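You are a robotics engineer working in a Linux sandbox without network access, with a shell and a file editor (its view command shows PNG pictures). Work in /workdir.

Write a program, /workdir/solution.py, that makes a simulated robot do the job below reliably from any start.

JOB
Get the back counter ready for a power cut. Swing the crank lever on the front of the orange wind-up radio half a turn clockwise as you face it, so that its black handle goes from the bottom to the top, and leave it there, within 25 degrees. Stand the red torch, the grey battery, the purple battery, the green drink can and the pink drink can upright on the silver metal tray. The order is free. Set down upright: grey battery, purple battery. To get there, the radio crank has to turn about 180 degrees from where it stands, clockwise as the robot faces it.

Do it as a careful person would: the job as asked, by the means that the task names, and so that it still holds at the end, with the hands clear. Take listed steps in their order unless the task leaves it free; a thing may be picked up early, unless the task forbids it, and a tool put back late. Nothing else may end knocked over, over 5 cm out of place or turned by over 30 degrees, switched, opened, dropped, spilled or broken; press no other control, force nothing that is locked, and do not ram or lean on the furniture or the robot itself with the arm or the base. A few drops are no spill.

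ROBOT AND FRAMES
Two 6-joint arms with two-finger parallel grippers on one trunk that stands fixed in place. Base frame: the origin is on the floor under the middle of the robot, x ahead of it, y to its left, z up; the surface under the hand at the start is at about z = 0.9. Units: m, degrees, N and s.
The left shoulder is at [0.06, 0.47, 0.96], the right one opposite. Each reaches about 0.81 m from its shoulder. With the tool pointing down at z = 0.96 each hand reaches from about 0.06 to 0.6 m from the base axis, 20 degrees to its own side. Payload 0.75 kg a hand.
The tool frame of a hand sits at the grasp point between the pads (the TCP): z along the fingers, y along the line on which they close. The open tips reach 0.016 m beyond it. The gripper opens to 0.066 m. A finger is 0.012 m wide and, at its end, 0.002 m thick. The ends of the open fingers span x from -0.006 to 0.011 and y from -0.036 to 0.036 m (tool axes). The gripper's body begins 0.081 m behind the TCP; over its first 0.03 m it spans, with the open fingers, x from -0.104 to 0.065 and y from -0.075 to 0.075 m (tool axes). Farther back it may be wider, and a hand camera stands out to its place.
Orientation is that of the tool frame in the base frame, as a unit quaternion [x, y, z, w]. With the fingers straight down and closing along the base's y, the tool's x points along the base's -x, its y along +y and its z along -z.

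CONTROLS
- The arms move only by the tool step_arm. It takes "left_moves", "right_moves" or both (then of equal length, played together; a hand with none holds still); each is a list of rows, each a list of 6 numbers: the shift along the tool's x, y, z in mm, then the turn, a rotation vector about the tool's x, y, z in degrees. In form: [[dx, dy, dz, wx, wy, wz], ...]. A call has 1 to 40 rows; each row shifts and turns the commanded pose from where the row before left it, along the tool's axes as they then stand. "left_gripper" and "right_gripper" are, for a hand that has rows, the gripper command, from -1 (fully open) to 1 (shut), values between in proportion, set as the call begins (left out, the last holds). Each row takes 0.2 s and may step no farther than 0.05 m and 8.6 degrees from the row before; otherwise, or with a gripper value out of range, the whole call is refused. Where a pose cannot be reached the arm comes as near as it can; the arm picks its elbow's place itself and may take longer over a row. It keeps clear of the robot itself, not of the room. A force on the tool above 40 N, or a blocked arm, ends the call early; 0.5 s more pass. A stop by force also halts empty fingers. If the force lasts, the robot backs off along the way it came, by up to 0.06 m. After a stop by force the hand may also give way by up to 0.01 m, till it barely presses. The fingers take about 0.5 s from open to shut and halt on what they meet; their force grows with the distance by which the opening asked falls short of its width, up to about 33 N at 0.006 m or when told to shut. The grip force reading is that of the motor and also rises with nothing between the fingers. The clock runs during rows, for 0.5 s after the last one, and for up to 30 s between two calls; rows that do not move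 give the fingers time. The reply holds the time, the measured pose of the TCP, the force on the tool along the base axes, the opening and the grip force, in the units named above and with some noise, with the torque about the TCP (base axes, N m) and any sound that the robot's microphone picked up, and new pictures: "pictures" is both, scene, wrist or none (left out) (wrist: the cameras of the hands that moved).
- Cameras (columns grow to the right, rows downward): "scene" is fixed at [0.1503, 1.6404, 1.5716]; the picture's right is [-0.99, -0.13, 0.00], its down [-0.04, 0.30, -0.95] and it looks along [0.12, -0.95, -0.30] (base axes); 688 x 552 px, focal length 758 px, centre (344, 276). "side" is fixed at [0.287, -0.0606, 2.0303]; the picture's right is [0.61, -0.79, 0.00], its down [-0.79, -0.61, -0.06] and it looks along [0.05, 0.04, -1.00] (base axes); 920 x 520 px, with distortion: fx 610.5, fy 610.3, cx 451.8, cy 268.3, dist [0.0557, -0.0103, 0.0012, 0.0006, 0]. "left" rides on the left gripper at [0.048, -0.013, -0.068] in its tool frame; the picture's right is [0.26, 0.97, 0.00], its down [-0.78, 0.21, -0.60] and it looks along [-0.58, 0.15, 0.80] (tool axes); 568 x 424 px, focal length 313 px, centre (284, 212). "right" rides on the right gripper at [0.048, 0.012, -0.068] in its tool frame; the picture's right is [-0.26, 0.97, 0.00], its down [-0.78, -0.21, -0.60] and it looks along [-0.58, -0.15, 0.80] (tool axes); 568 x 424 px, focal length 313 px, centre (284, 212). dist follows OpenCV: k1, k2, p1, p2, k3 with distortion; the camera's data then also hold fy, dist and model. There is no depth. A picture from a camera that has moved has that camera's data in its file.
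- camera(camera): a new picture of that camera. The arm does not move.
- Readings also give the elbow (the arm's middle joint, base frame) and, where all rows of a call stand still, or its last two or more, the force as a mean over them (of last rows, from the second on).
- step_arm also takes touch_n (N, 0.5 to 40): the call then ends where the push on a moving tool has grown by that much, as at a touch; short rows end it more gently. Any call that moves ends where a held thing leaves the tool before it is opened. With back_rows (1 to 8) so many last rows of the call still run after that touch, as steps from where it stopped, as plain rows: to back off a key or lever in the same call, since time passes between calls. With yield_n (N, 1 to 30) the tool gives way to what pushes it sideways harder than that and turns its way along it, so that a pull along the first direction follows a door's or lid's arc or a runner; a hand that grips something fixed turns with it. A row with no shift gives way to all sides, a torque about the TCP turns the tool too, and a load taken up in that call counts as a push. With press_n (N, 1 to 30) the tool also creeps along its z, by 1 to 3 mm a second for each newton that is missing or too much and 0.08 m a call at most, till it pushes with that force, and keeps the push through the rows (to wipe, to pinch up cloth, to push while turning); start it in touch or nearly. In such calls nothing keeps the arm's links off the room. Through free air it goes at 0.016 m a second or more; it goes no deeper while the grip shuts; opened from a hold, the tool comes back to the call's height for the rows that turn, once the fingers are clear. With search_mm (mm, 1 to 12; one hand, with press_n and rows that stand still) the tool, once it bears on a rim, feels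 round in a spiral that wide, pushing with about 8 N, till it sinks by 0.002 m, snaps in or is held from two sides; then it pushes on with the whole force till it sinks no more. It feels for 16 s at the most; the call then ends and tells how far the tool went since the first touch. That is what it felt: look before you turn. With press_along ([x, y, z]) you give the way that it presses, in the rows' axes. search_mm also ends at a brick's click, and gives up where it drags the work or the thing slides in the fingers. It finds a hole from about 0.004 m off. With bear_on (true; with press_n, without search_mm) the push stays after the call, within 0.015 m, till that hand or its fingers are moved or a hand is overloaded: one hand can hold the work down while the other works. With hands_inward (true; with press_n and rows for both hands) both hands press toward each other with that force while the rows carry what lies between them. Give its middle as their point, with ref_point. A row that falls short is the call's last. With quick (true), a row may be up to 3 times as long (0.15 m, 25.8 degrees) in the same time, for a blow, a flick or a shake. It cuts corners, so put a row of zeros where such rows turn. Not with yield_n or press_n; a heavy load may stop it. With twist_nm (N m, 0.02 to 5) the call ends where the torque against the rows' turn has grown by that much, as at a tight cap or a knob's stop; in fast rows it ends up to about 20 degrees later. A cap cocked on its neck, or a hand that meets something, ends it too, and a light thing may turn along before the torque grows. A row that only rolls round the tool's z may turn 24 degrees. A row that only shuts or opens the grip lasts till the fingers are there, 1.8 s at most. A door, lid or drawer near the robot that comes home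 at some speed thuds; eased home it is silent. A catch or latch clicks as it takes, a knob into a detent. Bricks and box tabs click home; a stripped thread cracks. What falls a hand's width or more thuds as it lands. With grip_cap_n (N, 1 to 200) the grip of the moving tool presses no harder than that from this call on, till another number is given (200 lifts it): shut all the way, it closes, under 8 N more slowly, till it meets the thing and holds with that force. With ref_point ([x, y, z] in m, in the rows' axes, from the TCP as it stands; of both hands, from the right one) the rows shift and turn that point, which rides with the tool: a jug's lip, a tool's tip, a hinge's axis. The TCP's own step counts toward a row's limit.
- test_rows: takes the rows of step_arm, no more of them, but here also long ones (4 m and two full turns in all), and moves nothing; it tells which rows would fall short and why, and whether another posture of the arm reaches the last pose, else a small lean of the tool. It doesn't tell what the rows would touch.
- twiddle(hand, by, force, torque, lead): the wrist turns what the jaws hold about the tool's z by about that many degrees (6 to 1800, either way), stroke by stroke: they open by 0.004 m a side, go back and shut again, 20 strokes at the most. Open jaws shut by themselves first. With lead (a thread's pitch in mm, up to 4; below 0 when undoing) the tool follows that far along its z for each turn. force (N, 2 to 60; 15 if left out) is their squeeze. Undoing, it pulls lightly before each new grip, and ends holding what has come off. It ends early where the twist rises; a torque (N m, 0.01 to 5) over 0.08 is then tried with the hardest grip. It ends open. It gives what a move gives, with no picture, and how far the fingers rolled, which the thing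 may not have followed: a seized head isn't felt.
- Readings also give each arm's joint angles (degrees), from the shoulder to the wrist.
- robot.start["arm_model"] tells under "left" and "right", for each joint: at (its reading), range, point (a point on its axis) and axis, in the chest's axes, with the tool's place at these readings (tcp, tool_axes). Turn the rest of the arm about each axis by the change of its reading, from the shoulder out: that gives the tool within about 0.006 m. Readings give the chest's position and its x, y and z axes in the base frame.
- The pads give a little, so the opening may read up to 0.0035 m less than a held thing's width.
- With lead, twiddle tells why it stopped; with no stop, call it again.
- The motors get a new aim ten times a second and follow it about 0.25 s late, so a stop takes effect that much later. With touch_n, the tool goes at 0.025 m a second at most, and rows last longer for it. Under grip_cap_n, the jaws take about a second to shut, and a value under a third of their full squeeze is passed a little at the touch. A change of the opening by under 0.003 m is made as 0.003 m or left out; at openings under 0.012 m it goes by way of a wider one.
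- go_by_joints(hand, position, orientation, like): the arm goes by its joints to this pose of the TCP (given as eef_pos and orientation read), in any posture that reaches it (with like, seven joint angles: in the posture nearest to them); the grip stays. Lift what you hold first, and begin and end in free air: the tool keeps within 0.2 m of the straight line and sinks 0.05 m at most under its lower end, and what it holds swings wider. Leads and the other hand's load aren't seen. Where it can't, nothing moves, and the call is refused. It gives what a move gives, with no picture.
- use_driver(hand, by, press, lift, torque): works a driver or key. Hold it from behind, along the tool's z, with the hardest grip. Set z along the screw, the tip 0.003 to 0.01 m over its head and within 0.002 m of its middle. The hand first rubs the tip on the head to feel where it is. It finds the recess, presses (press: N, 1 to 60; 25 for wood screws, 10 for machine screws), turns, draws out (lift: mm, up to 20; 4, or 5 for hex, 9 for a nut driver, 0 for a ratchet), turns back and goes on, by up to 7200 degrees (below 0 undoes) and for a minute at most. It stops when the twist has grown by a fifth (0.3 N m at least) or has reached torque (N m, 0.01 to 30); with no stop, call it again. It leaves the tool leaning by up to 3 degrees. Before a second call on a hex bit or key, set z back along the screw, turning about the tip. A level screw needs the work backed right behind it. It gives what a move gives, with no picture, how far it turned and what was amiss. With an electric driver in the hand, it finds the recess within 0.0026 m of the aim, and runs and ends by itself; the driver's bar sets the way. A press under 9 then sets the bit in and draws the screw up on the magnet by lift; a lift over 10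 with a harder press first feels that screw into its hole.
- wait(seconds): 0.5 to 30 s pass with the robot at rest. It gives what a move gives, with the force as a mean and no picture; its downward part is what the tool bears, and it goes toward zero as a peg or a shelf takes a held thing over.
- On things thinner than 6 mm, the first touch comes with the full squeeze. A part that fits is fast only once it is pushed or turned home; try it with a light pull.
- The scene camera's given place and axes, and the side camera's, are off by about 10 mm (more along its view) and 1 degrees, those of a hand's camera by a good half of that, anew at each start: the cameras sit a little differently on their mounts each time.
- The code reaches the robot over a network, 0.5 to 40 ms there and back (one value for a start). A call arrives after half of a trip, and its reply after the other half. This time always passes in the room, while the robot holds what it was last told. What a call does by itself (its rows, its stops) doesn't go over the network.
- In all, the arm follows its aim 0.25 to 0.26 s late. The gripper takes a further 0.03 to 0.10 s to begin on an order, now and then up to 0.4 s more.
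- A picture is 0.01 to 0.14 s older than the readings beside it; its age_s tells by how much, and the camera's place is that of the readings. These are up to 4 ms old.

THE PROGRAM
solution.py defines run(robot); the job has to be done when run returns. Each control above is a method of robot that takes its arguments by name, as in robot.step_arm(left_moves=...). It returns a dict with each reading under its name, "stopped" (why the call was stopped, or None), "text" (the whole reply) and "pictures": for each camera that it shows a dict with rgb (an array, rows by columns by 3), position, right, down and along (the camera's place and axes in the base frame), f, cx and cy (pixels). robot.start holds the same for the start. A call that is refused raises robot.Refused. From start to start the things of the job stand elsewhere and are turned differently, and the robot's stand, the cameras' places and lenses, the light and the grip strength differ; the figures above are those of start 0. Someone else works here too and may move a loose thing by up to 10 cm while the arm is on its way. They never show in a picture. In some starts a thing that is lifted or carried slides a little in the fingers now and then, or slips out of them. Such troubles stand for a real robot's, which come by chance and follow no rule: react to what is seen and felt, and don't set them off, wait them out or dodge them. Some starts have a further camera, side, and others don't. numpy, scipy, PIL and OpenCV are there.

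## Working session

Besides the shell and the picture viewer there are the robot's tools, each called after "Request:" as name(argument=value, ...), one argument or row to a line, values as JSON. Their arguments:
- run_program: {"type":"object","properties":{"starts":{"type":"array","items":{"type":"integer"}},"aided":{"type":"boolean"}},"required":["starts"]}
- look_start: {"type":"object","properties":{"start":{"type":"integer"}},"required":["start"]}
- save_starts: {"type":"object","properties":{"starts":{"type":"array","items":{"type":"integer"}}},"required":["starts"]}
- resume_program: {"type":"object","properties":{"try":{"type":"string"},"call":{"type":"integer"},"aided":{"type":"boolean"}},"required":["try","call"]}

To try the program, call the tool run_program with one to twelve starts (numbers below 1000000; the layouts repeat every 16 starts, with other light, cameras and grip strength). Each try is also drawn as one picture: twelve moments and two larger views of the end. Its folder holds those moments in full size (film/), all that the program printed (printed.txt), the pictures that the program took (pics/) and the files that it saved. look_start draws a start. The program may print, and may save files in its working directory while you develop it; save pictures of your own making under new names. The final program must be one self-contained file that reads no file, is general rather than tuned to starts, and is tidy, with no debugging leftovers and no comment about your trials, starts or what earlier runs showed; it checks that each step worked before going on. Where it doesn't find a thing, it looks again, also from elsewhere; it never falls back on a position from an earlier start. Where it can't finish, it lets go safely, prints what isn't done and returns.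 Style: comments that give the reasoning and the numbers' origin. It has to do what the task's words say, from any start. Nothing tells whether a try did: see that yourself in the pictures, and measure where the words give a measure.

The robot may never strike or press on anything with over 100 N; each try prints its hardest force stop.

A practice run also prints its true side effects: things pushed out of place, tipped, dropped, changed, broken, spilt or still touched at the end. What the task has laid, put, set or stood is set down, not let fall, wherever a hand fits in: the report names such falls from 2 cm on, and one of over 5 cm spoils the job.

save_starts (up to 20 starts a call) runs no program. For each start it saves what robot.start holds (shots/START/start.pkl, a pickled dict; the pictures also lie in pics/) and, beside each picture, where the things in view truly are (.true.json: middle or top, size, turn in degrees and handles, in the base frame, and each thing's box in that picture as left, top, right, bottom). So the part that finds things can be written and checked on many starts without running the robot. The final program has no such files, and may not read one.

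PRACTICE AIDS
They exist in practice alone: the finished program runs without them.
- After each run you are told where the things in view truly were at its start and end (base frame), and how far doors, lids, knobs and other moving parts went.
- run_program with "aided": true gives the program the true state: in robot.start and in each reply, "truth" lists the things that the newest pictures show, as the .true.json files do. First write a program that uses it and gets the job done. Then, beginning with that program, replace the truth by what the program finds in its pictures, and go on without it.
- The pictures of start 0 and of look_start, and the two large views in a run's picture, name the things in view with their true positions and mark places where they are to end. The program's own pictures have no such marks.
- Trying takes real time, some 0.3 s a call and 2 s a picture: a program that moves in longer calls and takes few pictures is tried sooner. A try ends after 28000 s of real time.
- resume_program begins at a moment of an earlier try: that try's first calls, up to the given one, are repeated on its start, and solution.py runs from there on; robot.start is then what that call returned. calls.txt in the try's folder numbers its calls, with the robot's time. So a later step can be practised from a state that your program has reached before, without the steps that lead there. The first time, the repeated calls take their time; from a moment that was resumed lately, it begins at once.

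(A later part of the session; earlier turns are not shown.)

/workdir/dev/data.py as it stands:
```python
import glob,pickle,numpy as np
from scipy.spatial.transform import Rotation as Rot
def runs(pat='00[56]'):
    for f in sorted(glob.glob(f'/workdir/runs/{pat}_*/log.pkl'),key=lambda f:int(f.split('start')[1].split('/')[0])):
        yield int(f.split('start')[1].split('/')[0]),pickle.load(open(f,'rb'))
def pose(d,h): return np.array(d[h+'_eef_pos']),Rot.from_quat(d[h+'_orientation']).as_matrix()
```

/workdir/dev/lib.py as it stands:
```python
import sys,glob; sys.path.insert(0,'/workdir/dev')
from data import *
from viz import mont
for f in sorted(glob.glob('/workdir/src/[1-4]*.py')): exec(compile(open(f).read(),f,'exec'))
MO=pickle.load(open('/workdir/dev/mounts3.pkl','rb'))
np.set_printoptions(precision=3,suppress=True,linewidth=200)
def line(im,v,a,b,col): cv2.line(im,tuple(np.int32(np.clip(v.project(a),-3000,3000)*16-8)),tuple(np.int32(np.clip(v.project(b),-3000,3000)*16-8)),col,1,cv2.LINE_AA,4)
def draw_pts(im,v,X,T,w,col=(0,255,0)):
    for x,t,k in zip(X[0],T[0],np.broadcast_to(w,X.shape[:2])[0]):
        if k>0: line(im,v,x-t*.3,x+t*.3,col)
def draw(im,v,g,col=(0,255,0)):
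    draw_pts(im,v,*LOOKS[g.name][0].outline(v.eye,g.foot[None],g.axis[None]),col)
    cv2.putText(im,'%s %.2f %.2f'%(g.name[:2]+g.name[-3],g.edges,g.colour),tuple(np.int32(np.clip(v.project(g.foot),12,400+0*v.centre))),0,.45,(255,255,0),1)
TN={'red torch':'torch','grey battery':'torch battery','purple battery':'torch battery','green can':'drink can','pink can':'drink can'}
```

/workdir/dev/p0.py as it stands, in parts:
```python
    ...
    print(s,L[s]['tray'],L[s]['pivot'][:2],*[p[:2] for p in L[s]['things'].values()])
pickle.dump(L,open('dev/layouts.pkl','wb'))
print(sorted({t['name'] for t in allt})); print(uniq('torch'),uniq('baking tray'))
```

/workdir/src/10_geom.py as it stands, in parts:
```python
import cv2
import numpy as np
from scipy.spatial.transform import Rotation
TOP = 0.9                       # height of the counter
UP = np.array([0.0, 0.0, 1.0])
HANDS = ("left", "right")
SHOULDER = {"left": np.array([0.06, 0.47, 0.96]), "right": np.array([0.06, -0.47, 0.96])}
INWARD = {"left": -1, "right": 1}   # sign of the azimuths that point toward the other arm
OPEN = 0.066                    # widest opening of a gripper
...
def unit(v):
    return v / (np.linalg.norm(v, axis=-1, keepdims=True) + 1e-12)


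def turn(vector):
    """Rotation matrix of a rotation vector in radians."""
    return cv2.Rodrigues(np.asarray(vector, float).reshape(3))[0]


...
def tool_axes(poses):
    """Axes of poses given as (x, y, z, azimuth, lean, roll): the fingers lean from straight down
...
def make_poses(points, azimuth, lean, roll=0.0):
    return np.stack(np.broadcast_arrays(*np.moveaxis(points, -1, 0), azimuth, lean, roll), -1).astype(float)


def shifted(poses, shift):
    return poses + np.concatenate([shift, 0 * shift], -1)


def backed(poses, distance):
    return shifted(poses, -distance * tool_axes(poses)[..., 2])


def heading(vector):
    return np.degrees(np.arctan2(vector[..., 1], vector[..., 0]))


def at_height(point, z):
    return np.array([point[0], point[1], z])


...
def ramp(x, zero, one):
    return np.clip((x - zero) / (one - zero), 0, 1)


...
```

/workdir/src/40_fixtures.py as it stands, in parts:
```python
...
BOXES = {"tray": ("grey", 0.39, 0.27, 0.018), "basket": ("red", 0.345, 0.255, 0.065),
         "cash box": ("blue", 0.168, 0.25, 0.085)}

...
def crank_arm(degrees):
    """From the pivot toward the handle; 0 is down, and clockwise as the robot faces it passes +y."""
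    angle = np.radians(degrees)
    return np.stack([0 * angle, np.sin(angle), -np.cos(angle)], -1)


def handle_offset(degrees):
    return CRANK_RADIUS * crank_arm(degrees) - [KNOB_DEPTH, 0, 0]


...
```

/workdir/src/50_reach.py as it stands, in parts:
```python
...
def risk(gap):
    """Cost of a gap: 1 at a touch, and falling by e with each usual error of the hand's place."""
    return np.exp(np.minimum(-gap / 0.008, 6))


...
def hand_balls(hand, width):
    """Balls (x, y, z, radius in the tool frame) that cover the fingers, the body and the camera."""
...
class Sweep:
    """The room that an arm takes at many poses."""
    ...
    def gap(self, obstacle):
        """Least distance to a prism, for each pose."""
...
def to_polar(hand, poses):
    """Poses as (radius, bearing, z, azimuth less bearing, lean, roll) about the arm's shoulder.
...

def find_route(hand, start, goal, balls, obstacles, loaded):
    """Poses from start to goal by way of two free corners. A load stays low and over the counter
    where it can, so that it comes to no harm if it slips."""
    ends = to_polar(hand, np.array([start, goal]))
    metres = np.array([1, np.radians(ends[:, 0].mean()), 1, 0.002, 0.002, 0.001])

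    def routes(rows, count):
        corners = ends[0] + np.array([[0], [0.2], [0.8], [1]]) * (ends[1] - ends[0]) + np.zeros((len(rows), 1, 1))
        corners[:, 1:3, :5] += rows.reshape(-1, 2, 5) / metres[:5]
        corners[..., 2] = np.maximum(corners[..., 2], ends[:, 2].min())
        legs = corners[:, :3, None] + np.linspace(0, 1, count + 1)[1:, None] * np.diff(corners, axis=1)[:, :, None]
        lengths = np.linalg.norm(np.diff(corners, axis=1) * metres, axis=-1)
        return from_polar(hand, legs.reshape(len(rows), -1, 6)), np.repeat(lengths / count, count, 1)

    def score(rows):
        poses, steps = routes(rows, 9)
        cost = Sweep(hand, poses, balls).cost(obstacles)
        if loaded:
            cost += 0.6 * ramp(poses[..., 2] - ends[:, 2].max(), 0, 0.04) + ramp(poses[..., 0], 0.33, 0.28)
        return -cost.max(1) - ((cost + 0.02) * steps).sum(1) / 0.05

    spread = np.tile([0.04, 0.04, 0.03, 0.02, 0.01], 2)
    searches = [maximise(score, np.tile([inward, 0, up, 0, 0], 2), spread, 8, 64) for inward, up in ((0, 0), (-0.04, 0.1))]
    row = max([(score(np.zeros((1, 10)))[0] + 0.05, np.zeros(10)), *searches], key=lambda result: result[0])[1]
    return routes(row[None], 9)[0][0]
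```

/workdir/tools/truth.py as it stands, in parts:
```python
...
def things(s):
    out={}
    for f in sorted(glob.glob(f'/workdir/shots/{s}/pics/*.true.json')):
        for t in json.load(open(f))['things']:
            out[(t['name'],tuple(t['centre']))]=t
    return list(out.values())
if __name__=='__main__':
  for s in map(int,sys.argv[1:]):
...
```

```bash
cd /workdir; python - <<'E'
s=open('src/50_reach.py').read()
s=s.replace('''def find_route(hand, start, goal, balls, obstacles, loaded):
    """Poses from start to goal by way of two free corners. A load stays low and over the counter
    where it can, so that it comes to no harm if it slips."""''','''def find_route(hand, start, goal, balls, obstacles, edge=None):
    """Poses from start to goal by way of two free corners. For a load, the counter's edge is given:
    it stays behind that and low where it can, so that it comes to no harm if it slips."""''')
s=s.replace('''        if loaded:
            cost += 0.6 * ramp(poses[..., 2] - ends[:, 2].max(), 0, 0.04) + ramp(poses[..., 0], 0.33, 0.28)''','''        if edge is not None:
            cost += 0.4 * ramp(poses[..., 2] - ends[:, 2].max(), 0, 0.04) + 0.5 * ramp(poses[..., 0] - edge, 0.07, 0)''')
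open('src/50_reach.py','w').write(s)
s=open('src/10_geom.py').read()
s=s.replace("import cv2\n","from collections import namedtuple\n\nimport cv2\n",1)
open('src/10_geom.py','w').write(s)
E
cat > src/70_plan.py <<'E'

# ---------------------------------------------------------------- order, grasps and spots

# Height of the grasp, width there and opening on the way in. Each is held above its middle, so it
# hangs upright, and far enough below its top to stay in the pads if it slides a little.
Grip = namedtuple("Grip", "height width opening")
GRIPS = {CAN: Grip(0.095, 0.058, OPEN), TORCH: Grip(0.135, 0.053, OPEN), CELL: Grip(0.04, 0.033, 0.054)}
KNOB_OPENING = 0.046
CARRY_HEIGHT = 0.038    # clears the tray's rim of 0.018 though the arm sags
TRAY_FLOOR = np.array([0.18, 0.12])     # half the length and width inside the rim
CRANK = "crank"
Step = namedtuple("Step", "name hand take put")


def above(solid, grasp):
    """Straight over a grasp, with the fingertips a centimetre higher than the thing."""
    return shifted(grasp, UP * (solid.height - GRIPS[solid].height + 0.026))


def lookout(solid, grasp):
    """As high as `above`, and drawn back so far that the camera has the whole thing in sight."""
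    over = above(solid, grasp)
    return shifted(over, -0.05 * unit(tool_axes(grasp)[..., 2] * [1, 1, 0]))


class Ways:
    """Poses that a hand could use, each with the stages that lead to it, and what they cost."""

    def __init__(self, hand, stages, width, fixed, extra):
        self.poses, self.known = stages[0], {}
        self.sweep = Sweep(hand, np.array(stages), hand_balls(hand, width))
        self.base = extra + risk(self.sweep.spare.min(0)) + sum(map(self.near, fixed))

    def near(self, obstacle):
        if obstacle not in self.known:
            self.known[obstacle] = risk(self.sweep.gap(obstacle).min(0))
        return self.known[obstacle]

    def cost(self, obstacles):
        return self.base + sum(map(self.near, obstacles))


class Carry:
    """The ways for one hand to stand one thing on the tray. It keeps its lean from the grasp to
    the spot, so the thing comes down as upright as it stood."""

    def __init__(self, scene, thing, hand):
        self.thing, self.hand = thing, hand
        solid, fixed = thing.solid, scene.fixtures()
        grip = GRIPS[solid]
        lean, swing = np.array([25, 35, 45, 55, 62])[:, None, None], np.arange(-45, 46, 15)
        awkward = 0.03 * (swing / 45) ** 2 + 0.03 * ((lean - 42) / 20) ** 2

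        def grasps(places):
            points = at_height(places, TOP + grip.height)[:, None]
            poses = make_poses(points, heading(points - SHOULDER[hand]) + swing, lean)
            return [poses, above(solid, poses), lookout(solid, poses)]

        self.take = Ways(hand, grasps(thing.place[None]), grip.opening, fixed, awkward)
        self.take.base += sum(0.3 * np.exp(-(((self.take.poses - pose)[..., 3:5] / 12) ** 2).sum(-1)) for pose in thing.failed)
        local = np.mgrid[-0.125:0.126:0.03125, -0.066:0.067:0.033].reshape(2, -1).T
        self.spots = scene.from_tray(local)
        rim = risk(TRAY_FLOOR - abs(local) - solid.radius - 0.008).sum(1)
        way = thing.place - self.spots
        stages = grasps(self.spots)
        stages.append(shifted(stages[0], (0.06 * unit(way) + CARRY_HEIGHT * UP)[:, None]))
        self.put = Ways(hand, stages, grip.opening, fixed, awkward + (rim + 0.3 * np.linalg.norm(way, axis=1))[:, None])

    def choices(self, others):
        """(cost, step, what stands there afterwards) for the best few spots."""
        take, put = self.take.cost(others)[:, 0], self.put.cost(others)
        total = take.min(1)[:, None] + put.min(2)
        for x, y, *_, radius, _, _ in others:
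            total += risk(np.linalg.norm(self.spots[:, :2] - [x, y], axis=1) - radius - self.thing.solid.radius - 0.012)
        for spot in np.argsort(total.min(0))[:20]:
            k = total[:, spot].argmin()
            step = Step(self.thing.name, self.hand, self.take.poses[k, 0, take[k].argmin()],
                        self.put.poses[k, spot, put[k, spot].argmin()])
            yield total[k, spot], step, Thing(self.thing.name, self.spots[spot], 0.01).prism()


class Swing:
    """The ways for one hand to hold the crank's handle, at each 15 degrees of its turn. Square on
    is best; where the arm is too short for that, the hand swings toward its shoulder."""

    def __init__(self, scene, hand):
        self.hand, self.angles = hand, np.arange(0, 181, 15)
        azimuth, lean = np.mgrid[-15:41:5, 30:76:5].reshape(2, -1)
        handles = scene.pivot + handle_offset(self.angles)
        poses = make_poses(handles[:, None], INWARD[hand] * azimuth, lean)
        self.ways = Ways(hand, [poses, backed(poses, 0.06)], KNOB_OPENING, scene.fixtures(crank=False),
                         0.3 * (azimuth / 35) ** 2 + 0.03 * ((lean - 50) / 20) ** 2)

    def hold(self, angle, others, now=None):
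        """The best pose for an angle, and not far from the present one."""
        k = abs(self.angles - angle).argmin()
        poses, cost = self.ways.poses[k], self.ways.cost(others)[k]
        if now is not None:
            cost = cost + 0.1 * (((poses - now)[:, 3:5] / 10) ** 2).sum(1)
        return poses[cost.argmin()]

    def choices(self, others):
        yield self.ways.cost(others).min(1).max(), Step(CRANK, self.hand, self.hold(0, others), None), None


def plan(scene, todo):
    """The cheapest order of the open steps, with a hand, a grasp and a spot for each: a beam search
    that keeps the best few beginnings for each set of finished steps."""
    options = {}
    for name in todo:
        both = [Swing(scene, hand) if name == CRANK else Carry(scene, scene.things[name], hand) for hand in HANDS]
        alone = [next(option.choices([]))[0] for option in both]
        options[name] = [option for option, cost in zip(both, alone) if cost < min(alone) + 0.5]
    beam = [(0.0, [], scene.prisms())]
    for _ in todo:
        grown = {}
        for cost, steps, stands in beam:
            done = {step.name for step in steps}
            for name in (name for name in todo if name not in done):
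                others = {other: stand for other, stand in stands.items() if other != name}
                for option in options[name]:
                    for extra, step, stand in option.choices(list(others.values())):
                        after = {**others, name: stand} if stand else others
                        grown.setdefault(frozenset(done | {name}), []).append((cost + extra, steps + [step], after))
        beam = []
        for group in grown.values():
            group.sort(key=lambda entry: entry[0])
            distinct = {frozenset(entry[2].values()): entry for entry in reversed(group)}
            beam += sorted(distinct.values(), key=lambda entry: entry[0])[:15]
    return beam[0][:2]
E
cat > src/60_scene.py <<'E'

# ---------------------------------------------------------------- what is known of the counter

class Thing:
    """One of the five things: where it is believed to be, and how far that may be off."""

    def __init__(self, name, place, error):
        self.name, self.solid, self.place, self.error = name, LOOKS[name][0], place, error
        self.failed = []    # grasps that didn't work

    def prism(self):
        return prism(self.place, radius=self.solid.radius + 0.5 * self.error, top=TOP + self.solid.height)


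class Scene:
    def __init__(self):
        self.things, self.boxes = {}, {}
        self.tray = self.pivot = None
        self.pivot_error, self.angle = 1.0, 0.0

    def from_tray(self, local):
        spots = self.tray[0] + 1j * self.tray[1] + np.exp(1j * self.tray[2]) * (local[..., 0] + 1j * local[..., 1])
        return np.stack([spots.real, spots.imag, TOP + 0 * spots.real], -1)

    def to_tray(self, place):
        local = (place[0] - self.tray[0] + 1j * (place[1] - self.tray[1])) * np.exp(-1j * self.tray[2])
        return np.array([local.real, local.imag])

    def edge(self):
        """The counter's front edge; the radio is bolted down 0.435 behind it."""
        return self.pivot[0] - 0.435

    def prisms(self, *left_out):
        return {name: thing.prism() for name, thing in self.things.items() if name not in left_out}

    def fixtures(self, crank=True):
        """Everything but the five things. The counter's height is known better than any seen place,
        so it is given a few millimetres low, which weighs its gap accordingly."""
        x, y, _ = self.pivot
        found = [prism((x + 0.1, 0), (0.53, 2), top=TOP - 0.006),
                 prism((x + 0.3, 0), (0.1, 2), top=3),                                  # wall
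                 prism((x + 0.2, y + 0.7), (0.1, 0.4), bottom=1.15, top=3),             # key cabinet
                 prism((x + 0.044, y + 0.035), (0.044, 0.105), top=1.085),              # radio
                 prism((x + 0.08, y + 0.035), (0.01, 0.105), top=1.22),                 # its aerial
                 prism((x - 0.012, y + 0.11), radius=0.018, bottom=1.02, top=1.05)]     # its power switch
        if crank:
            side = CRANK_RADIUS * crank_arm(self.angle)[1] / 2
            found.append(prism((x - 0.04, y + side), (0.04, 0.012 + abs(side)), top=PIVOT_HEIGHT + 0.062))
        for name, pose in self.boxes.items():
            _, length, width, height = BOXES[name]
            found.append(prism(pose, (length / 2, width / 2), radius=0.015, top=TOP + height, yaw=pose[2]))
        for local, half in (((0.187, 0), (0.008, 0.13)), ((0, 0.127), (0.19, 0.008))):
            found += [prism(self.from_tray(s * np.array(local)), half, top=TOP + 0.012, yaw=self.tray[2]) for s in (1, -1)]
        return found
E
python - <<'E'
s=open('/workdir/src/10_geom.py').read()
s=s.replace('''def at_height(point, z):
    return np.array([point[0], point[1], z])''','''def at_height(points, z):
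    level = np.asarray(points, float)[..., :2]
    return np.concatenate([level, np.full_like(level[..., :1], z)], -1)''')
open('/workdir/src/10_geom.py','w').write(s)
E
sed -i "s#src/\[1-4\]\*.py#src/[1-7]*.py#" dev/lib.py
cat > dev/p1.py <<'E'
from lib import *
import time
L=pickle.load(open('dev/layouts.pkl','rb')); par=int(sys.argv[1])
def mkscene(l):
    sc=Scene(); sc.tray=l['tray']; sc.pivot=l['pivot']
    sc.boxes={'basket':np.r_[sc.pivot[:2]+[-.1,-.64],np.pi/2],'cash box':np.r_[sc.pivot[:2]+[-.01,.78],0]}
    sc.things={n:Thing(n,p,.015) for n,p in l['things'].items()}; return sc
if __name__=='__main__':
  for n,(s,l) in enumerate(L.items()):
    if n%2!=par: continue
    sc=mkscene(l); t0=time.time()
    c,steps=plan(sc,[CRANK,*LOOKS])
    print(s,'cost %.2f %.1fs'%(c,time.time()-t0))
    for st in steps:
        oth=list(sc.prisms(st.name).values())
        if st.name==CRANK:
            sw=Swing(sc,st.hand); print('   crank',st.hand,' '.join('%d/%d'%tuple(sw.hold(a,oth)[3:5]) for a in(0,45,90,135,180)),'%.2f'%next(sw.choices(oth))[0]); sc.angle=180; continue
        so=LOOKS[st.name][0]; B=hand_balls(st.hand,GRIPS[so].opening); o=''
        for p in(st.take,st.put):
            S=Sweep(st.hand,np.array([p,above(so,p),lookout(so,p)]),B)
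            o+=' | sw %3d gapT %3d gapF %3d spare %3d'%(to_polar(st.hand,p)[3],1000*min(S.gap(x).min() for x in oth),1000*min(S.gap(x).min() for x in sc.fixtures()),1000*S.spare.min())
        P=find_route(st.hand,shifted(st.take,CARRY_HEIGHT*UP),shifted(st.put,CARRY_HEIGHT*UP),np.r_[hand_balls(st.hand,GRIPS[so].width),[[*(tool_axes(st.take).T@(UP*(z-GRIPS[so].height))),so.radius] for z in np.linspace(.5*so.radius,so.height-.5*so.radius,5)]],oth+sc.fixtures(),sc.edge())
        S=Sweep(st.hand,P,np.r_[hand_balls(st.hand,GRIPS[so].width),[[*(tool_axes(st.take).T@(UP*(z-GRIPS[so].height))),so.radius] for z in np.linspace(.5*so.radius,so.height-.5*so.radius,5)]])
        print('   %-7s'%st.name[:6],st.hand[0],'lean',int(st.take[4]),(sc.to_tray(st.put)*1000).round(),o,'| route rise %d gap %d'%(1000*(P[:,2].max()-P[-1,2]),1000*min(S.gap(x).min() for x in oth)))
        sc.things[st.name].place=at_height(st.put,TOP); sc.things[st.name].error=.01
E
export OMP_NUM_THREADS=1 OPENBLAS_NUM_THREADS=1; python dev/p1.py 0 > /tmp/a & python dev/p1.py 1 > /tmp/b; wait; cat /tmp/a /tmp/b | sed 's/\.\]/]/g; s/\. / /g; s/  */ /g; s/gapT //g; s/gapF //g; s/spare //g'
```

```text
1 cost 1.12 1.9s
 crank right 0/50 0/55 5/55 0/60 0/55 0.24
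 green l lean 35 [-94 33] | sw 0 146 86 58 | sw 0 143 86 55 | route rise 0 gap 71
 red to r lean 45 [ 94 -33] | sw 0 131 127 53 | sw 0 73 67 63 | route rise 0 gap 29
 grey b r lean 35 [-31 -66] | sw 0 37 31 40 | sw 30 49 31 68 | route rise 0 gap 24
 purple r lean 35 [-125 -66] | sw 15 82 30 57 | sw -15 43 29 44 | route rise 0 gap 31
 pink c l lean 55 [63 66] | sw -15 163 81 37 | sw -15 45 67 52 | route rise 11 gap 43
3 cost 1.18 1.7s
 crank left 0/55 0/50 0/50 0/50 0/55 0.33
 pink c l lean 35 [94 33] | sw 0 53 86 59 | sw 15 199 44 69 | route rise 6 gap 82
 green l lean 35 [-31 33] | sw 0 322 86 61 | sw 0 46 86 72 | route rise 0 gap 48
 red to r lean 45 [-125 -33] | sw 0 90 116 46 | sw 0 71 114 50 | route rise 0 gap 54
 purple r lean 45 [ 94 -66] | sw -15 60 32 38 | sw 15 35 28 50 | route rise 0 gap 42
 grey b r lean 45 [ -0 -66] | sw -30 168 30 58 | sw 45 30 31 67 | route rise 0 gap 45
6 cost 0.94 2.0s
 crank left -5/40 0/45 0/50 0/50 0/55 0.08
 green l lean 35 [-0 33] | sw 30 32 86 70 | sw 0 201 85 69 | route rise 0 gap 39
 pink c l lean 35 [-94 -33] | sw 0 266 86 62 | sw 0 72 86 58 | route rise 4 gap 51
 purple r lean 35 [125 33] | sw -15 33 31 63 | sw 15 51 31 66 | route rise 0 gap 54
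 red to r lean 45 [ 31 -66] | sw 0 115 127 52 | sw 0 46 113 56 | route rise 0 gap 34
 grey b r lean 35 [125 -66] | sw -30 147 31 64 | sw 0 30 31 45 | route rise 0 gap 40
8 cost 4.04 1.9s
 purple r lean 35 [ -0 -33] | sw -45 28 31 89 | sw 0 111 31 65 | route rise 0 gap 38
 pink c l lean 35 [-94 33] | sw 0 58 86 59 | sw 0 85 86 72 | route rise 9 gap 64
 crank left 5/50 0/50 0/50 0/50 0/60 0.53
 red to r lean 45 [ 94 -33] | sw 0 165 127 59 | sw 0 82 122 41 | route rise 0 gap 45
 grey b r lean 25 [-94 -66] | sw -45 147 -7 100 | sw -15 28 30 83 | route rise 0 gap 38
 green l lean 45 [62 66] | sw 0 293 87 44 | sw -15 34 60 70 | route rise 0 gap 43
10 cost 23.84 1.8s
 crank left -5/50 0/50 0/50 0/50 0/55 0.20
 green l lean 55 [ 0 33] | sw -15 113 87 44 | sw 15 139 61 52 | route rise 0 gap 41
 pink c l lean 35 [-94 -33] | sw 0 241 75 59 | sw 0 57 72 79 | route rise 7 gap 51
 red to r lean 45 [125 33] | sw 0 68 58 47 | sw 0 63 115 54 | route rise 0 gap 25
 grey b r lean 35 [ 31 -66] | sw -15 107 31 48 | sw -30 42 31 79 | route rise 0 gap 37
 purple r lean 35 [125 -66] | sw 14 169 -24 45 | sw -15 35 31 52 | route rise 0 gap 26
12 cost 1.12 1.7s
 crank left 0/50 0/50 0/50 0/50 0/50 0.04
 grey b r lean 45 [125 0] | sw 30 58 32 68 | sw 0 102 28 45 | route rise 166 gap 22
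 purple r lean 35 [94 66] | sw -15 58 31 67 | sw 15 26 31 50 | route rise 0 gap 32
 red to r lean 62 [-0 66] | sw -15 255 113 36 | sw 15 75 82 42 | route rise 0 gap 43
 green l lean 45 [-94 -33] | sw -14 81 87 57 | sw -15 39 43 56 | route rise 7 gap 34
 pink c l lean 35 [ 31 -33] | sw 0 172 86 58 | sw 0 47 86 62 | route rise 7 gap 43
14 cost 18.63 2.0s
 crank left -10/50 0/50 0/50 0/50 0/50 0.28
 grey b r lean 25 [-0 66] | sw 45 90 -22 86 | sw 15 41 30 57 | route rise 0 gap 38
 pink c l lean 35 [-63 -33] | sw 0 58 86 63 | sw 0 61 61 80 | route rise 0 gap 66
 green l lean 35 [ 94 -33] | sw 0 344 86 63 | sw 0 93 85 59 | route rise 0 gap 85
 red to r lean 45 [-94 66] | sw 0 67 115 46 | sw 0 47 119 71 | route rise 7 gap 23
 purple r lean 35 [125 66] | sw 0 104 31 47 | sw -30 42 28 62 | route rise 0 gap 42
16 cost 1.86 1.8s
 crank left -5/55 0/50 0/50 0/50 0/55 0.31
 red to r lean 45 [0 0] | sw 0 103 115 46 | sw 0 208 110 58 | route rise 0 gap 92
 purple r lean 55 [-125 -33] | sw -45 66 4 90 | sw -30 45 27 58 | route rise 0 gap 54
 grey b r lean 35 [-94 66] | sw 0 298 31 45 | sw -15 47 31 59 | route rise 0 gap 49
 green l lean 35 [ 94 -33] | sw -30 37 86 88 | sw -30 35 54 88 | route rise 5 gap 31
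 pink c l lean 35 [94 66] | sw 0 180 74 59 | sw 15 49 80 70 | route rise 7 gap 33
2 cost 3.68 2.0s
 crank right 0/45 0/50 5/55 0/60 0/55 0.05
 red to r lean 45 [94 33] | sw 0 141 127 49 | sw 0 155 122 45 | route rise 7 gap 120
 green l lean 45 [-62 33] | sw -15 45 87 44 | sw 0 70 86 64 | route rise 3 gap 30
 grey b r lean 25 [ 31 -66] | sw -45 144 -7 101 | sw -15 43 30 69 | route rise 0 gap 23
 pink c l lean 35 [-94 -66] | sw 0 175 86 59 | sw 15 46 73 85 | route rise 4 gap 26
 purple r lean 35 [125 -66] | sw 0 56 31 53 | sw 15 38 31 44 | route rise 0 gap 35
5 cost 0.96 1.8s
 crank right 5/45 0/50 5/55 5/55 0/50 0.13
 pink c l lean 45 [-31 33] | sw -30 30 87 69 | sw 0 85 84 47 | route rise 0 gap 32
 green l lean 35 [-125 -33] | sw 0 171 80 63 | sw 0 61 84 75 | route rise 8 gap 51
 red to r lean 45 [94 33] | sw 0 80 113 48 | sw 15 50 97 61 | route rise 0 gap 39
 grey b r lean 35 [ 0 -66] | sw -15 139 31 46 | sw -15 42 31 48 | route rise 0 gap 36
 purple r lean 35 [ 94 -66] | sw 0 127 31 67 | sw 15 34 31 46 | route rise 0 gap 38
7 cost 1.26 1.9s
 crank left 0/55 0/50 0/50 0/50 0/60 0.33
 pink c l lean 45 [ 0 -33] | sw 45 33 87 98 | sw 15 166 45 69 | route rise 3 gap 43
 green l lean 35 [94 33] | sw 0 308 86 66 | sw 0 62 86 70 | route rise 4 gap 51
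 purple r lean 45 [-125 -33] | sw 45 49 28 69 | sw 15 58 28 45 | route rise 0 gap 70
 red to l lean 45 [-31 66] | sw 0 174 114 72 | sw 30 40 119 91 | route rise 0 gap 43
 grey b r lean 35 [-125 66] | sw -15 241 31 45 | sw 0 30 31 71 | route rise 0 gap 41
9 cost 1.25 1.8s
 crank left -10/55 0/55 0/50 0/60 -5/65 0.40
 green l lean 45 [-31 -33] | sw 15 85 87 55 | sw 0 206 77 56 | route rise 0 gap 43
 pink c l lean 35 [ 94 -33] | sw 0 280 86 58 | sw 0 65 86 68 | route rise 7 gap 41
 red to r lean 45 [-125 33] | sw 0 72 59 45 | sw 15 36 100 79 | route rise 68 gap 21
 grey b r lean 35 [94 66] | sw -15 37 31 47 | sw 14 38 31 54 | route rise 0 gap 47
 purple r lean 35 [-31 66] | sw -15 137 31 53 | sw 15 35 31 62 | route rise 0 gap 39
11 cost 1.35 1.9s
 crank right 15/55 20/65 20/75 15/75 10/70 0.49
 green l lean 45 [94 33] | sw -15 46 87 50 | sw 0 77 86 42 | route rise 0 gap 30
 pink c l lean 35 [-31 33] | sw 0 220 86 58 | sw 0 52 86 82 | route rise 9 gap 56
 red to r lean 45 [-125 -33] | sw 0 70 127 45 | sw 0 68 113 49 | route rise 0 gap 52
 purple r lean 35 [ 94 -66] | sw 0 57 31 49 | sw 15 37 31 43 | route rise 0 gap 44
 grey b r lean 45 [ -0 -66] | sw -30 206 32 56 | sw 45 27 31 75 | route rise 0 gap 46
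13 cost 1.44 1.7s
 crank left -5/55 0/55 0/55 0/60 -5/65 0.43
 red to r lean 55 [-125 33] | sw 15 72 110 38 | sw 0 212 107 52 | route rise 0 gap 35
 grey b r lean 45 [-31 -66] | sw -30 54 30 60 | sw 0 34 29 45 | route rise 0 gap 35
 purple r lean 35 [-125 -66] | sw 0 182 31 70 | sw 0 36 30 71 | route rise 0 gap 38
 green l lean 45 [ 94 -33] | sw -15 67 87 53 | sw 0 63 81 51 | route rise 0 gap 36
 pink c l lean 45 [-0 33] | sw -15 174 87 46 | sw -45 36 83 99 | route rise 8 gap 41
15 cost 1.09 1.7s
 crank right -5/50 0/55 5/55 0/60 0/55 0.20
 pink c l lean 45 [31 33] | sw -14 57 87 43 | sw 0 74 87 26 | route rise 5 gap 24
 green l lean 35 [-94 33] | sw 0 163 86 64 | sw 0 61 86 79 | route rise 0 gap 55
 red to r lean 45 [ 94 -66] | sw 0 86 127 47 | sw 15 44 64 70 | route rise 0 gap 45
 grey b r lean 35 [ 0 -66] | sw -15 72 31 48 | sw 0 31 31 50 | route rise 0 gap 39
 purple r lean 35 [-94 -66] | sw 0 130 31 58 | sw -15 38 31 49 | route rise 0 gap 44
20 cost 1.31 2.0s
 crank left 10/55 0/50 0/50 0/50 0/50 0.31
 green l lean 45 [ 0 -33] | sw -15 46 87 58 | sw 15 182 75 51 | route rise 0 gap 28
 pink c l lean 35 [94 33] | sw 0 231 86 58 | sw 0 70 86 59 | route rise 9 gap 51
 grey b r lean 45 [-31 66] | sw -30 59 32 60 | sw -30 61 32 47 | route rise 0 gap 31
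 red to r lean 55 [-125 -33] | sw -15 106 114 37 | sw 0 53 107 52 | route rise 5 gap 64
 purple r lean 45 [-125 66] | sw -45 152 19 87 | sw -15 37 28 45 | route rise 0 gap 47
```

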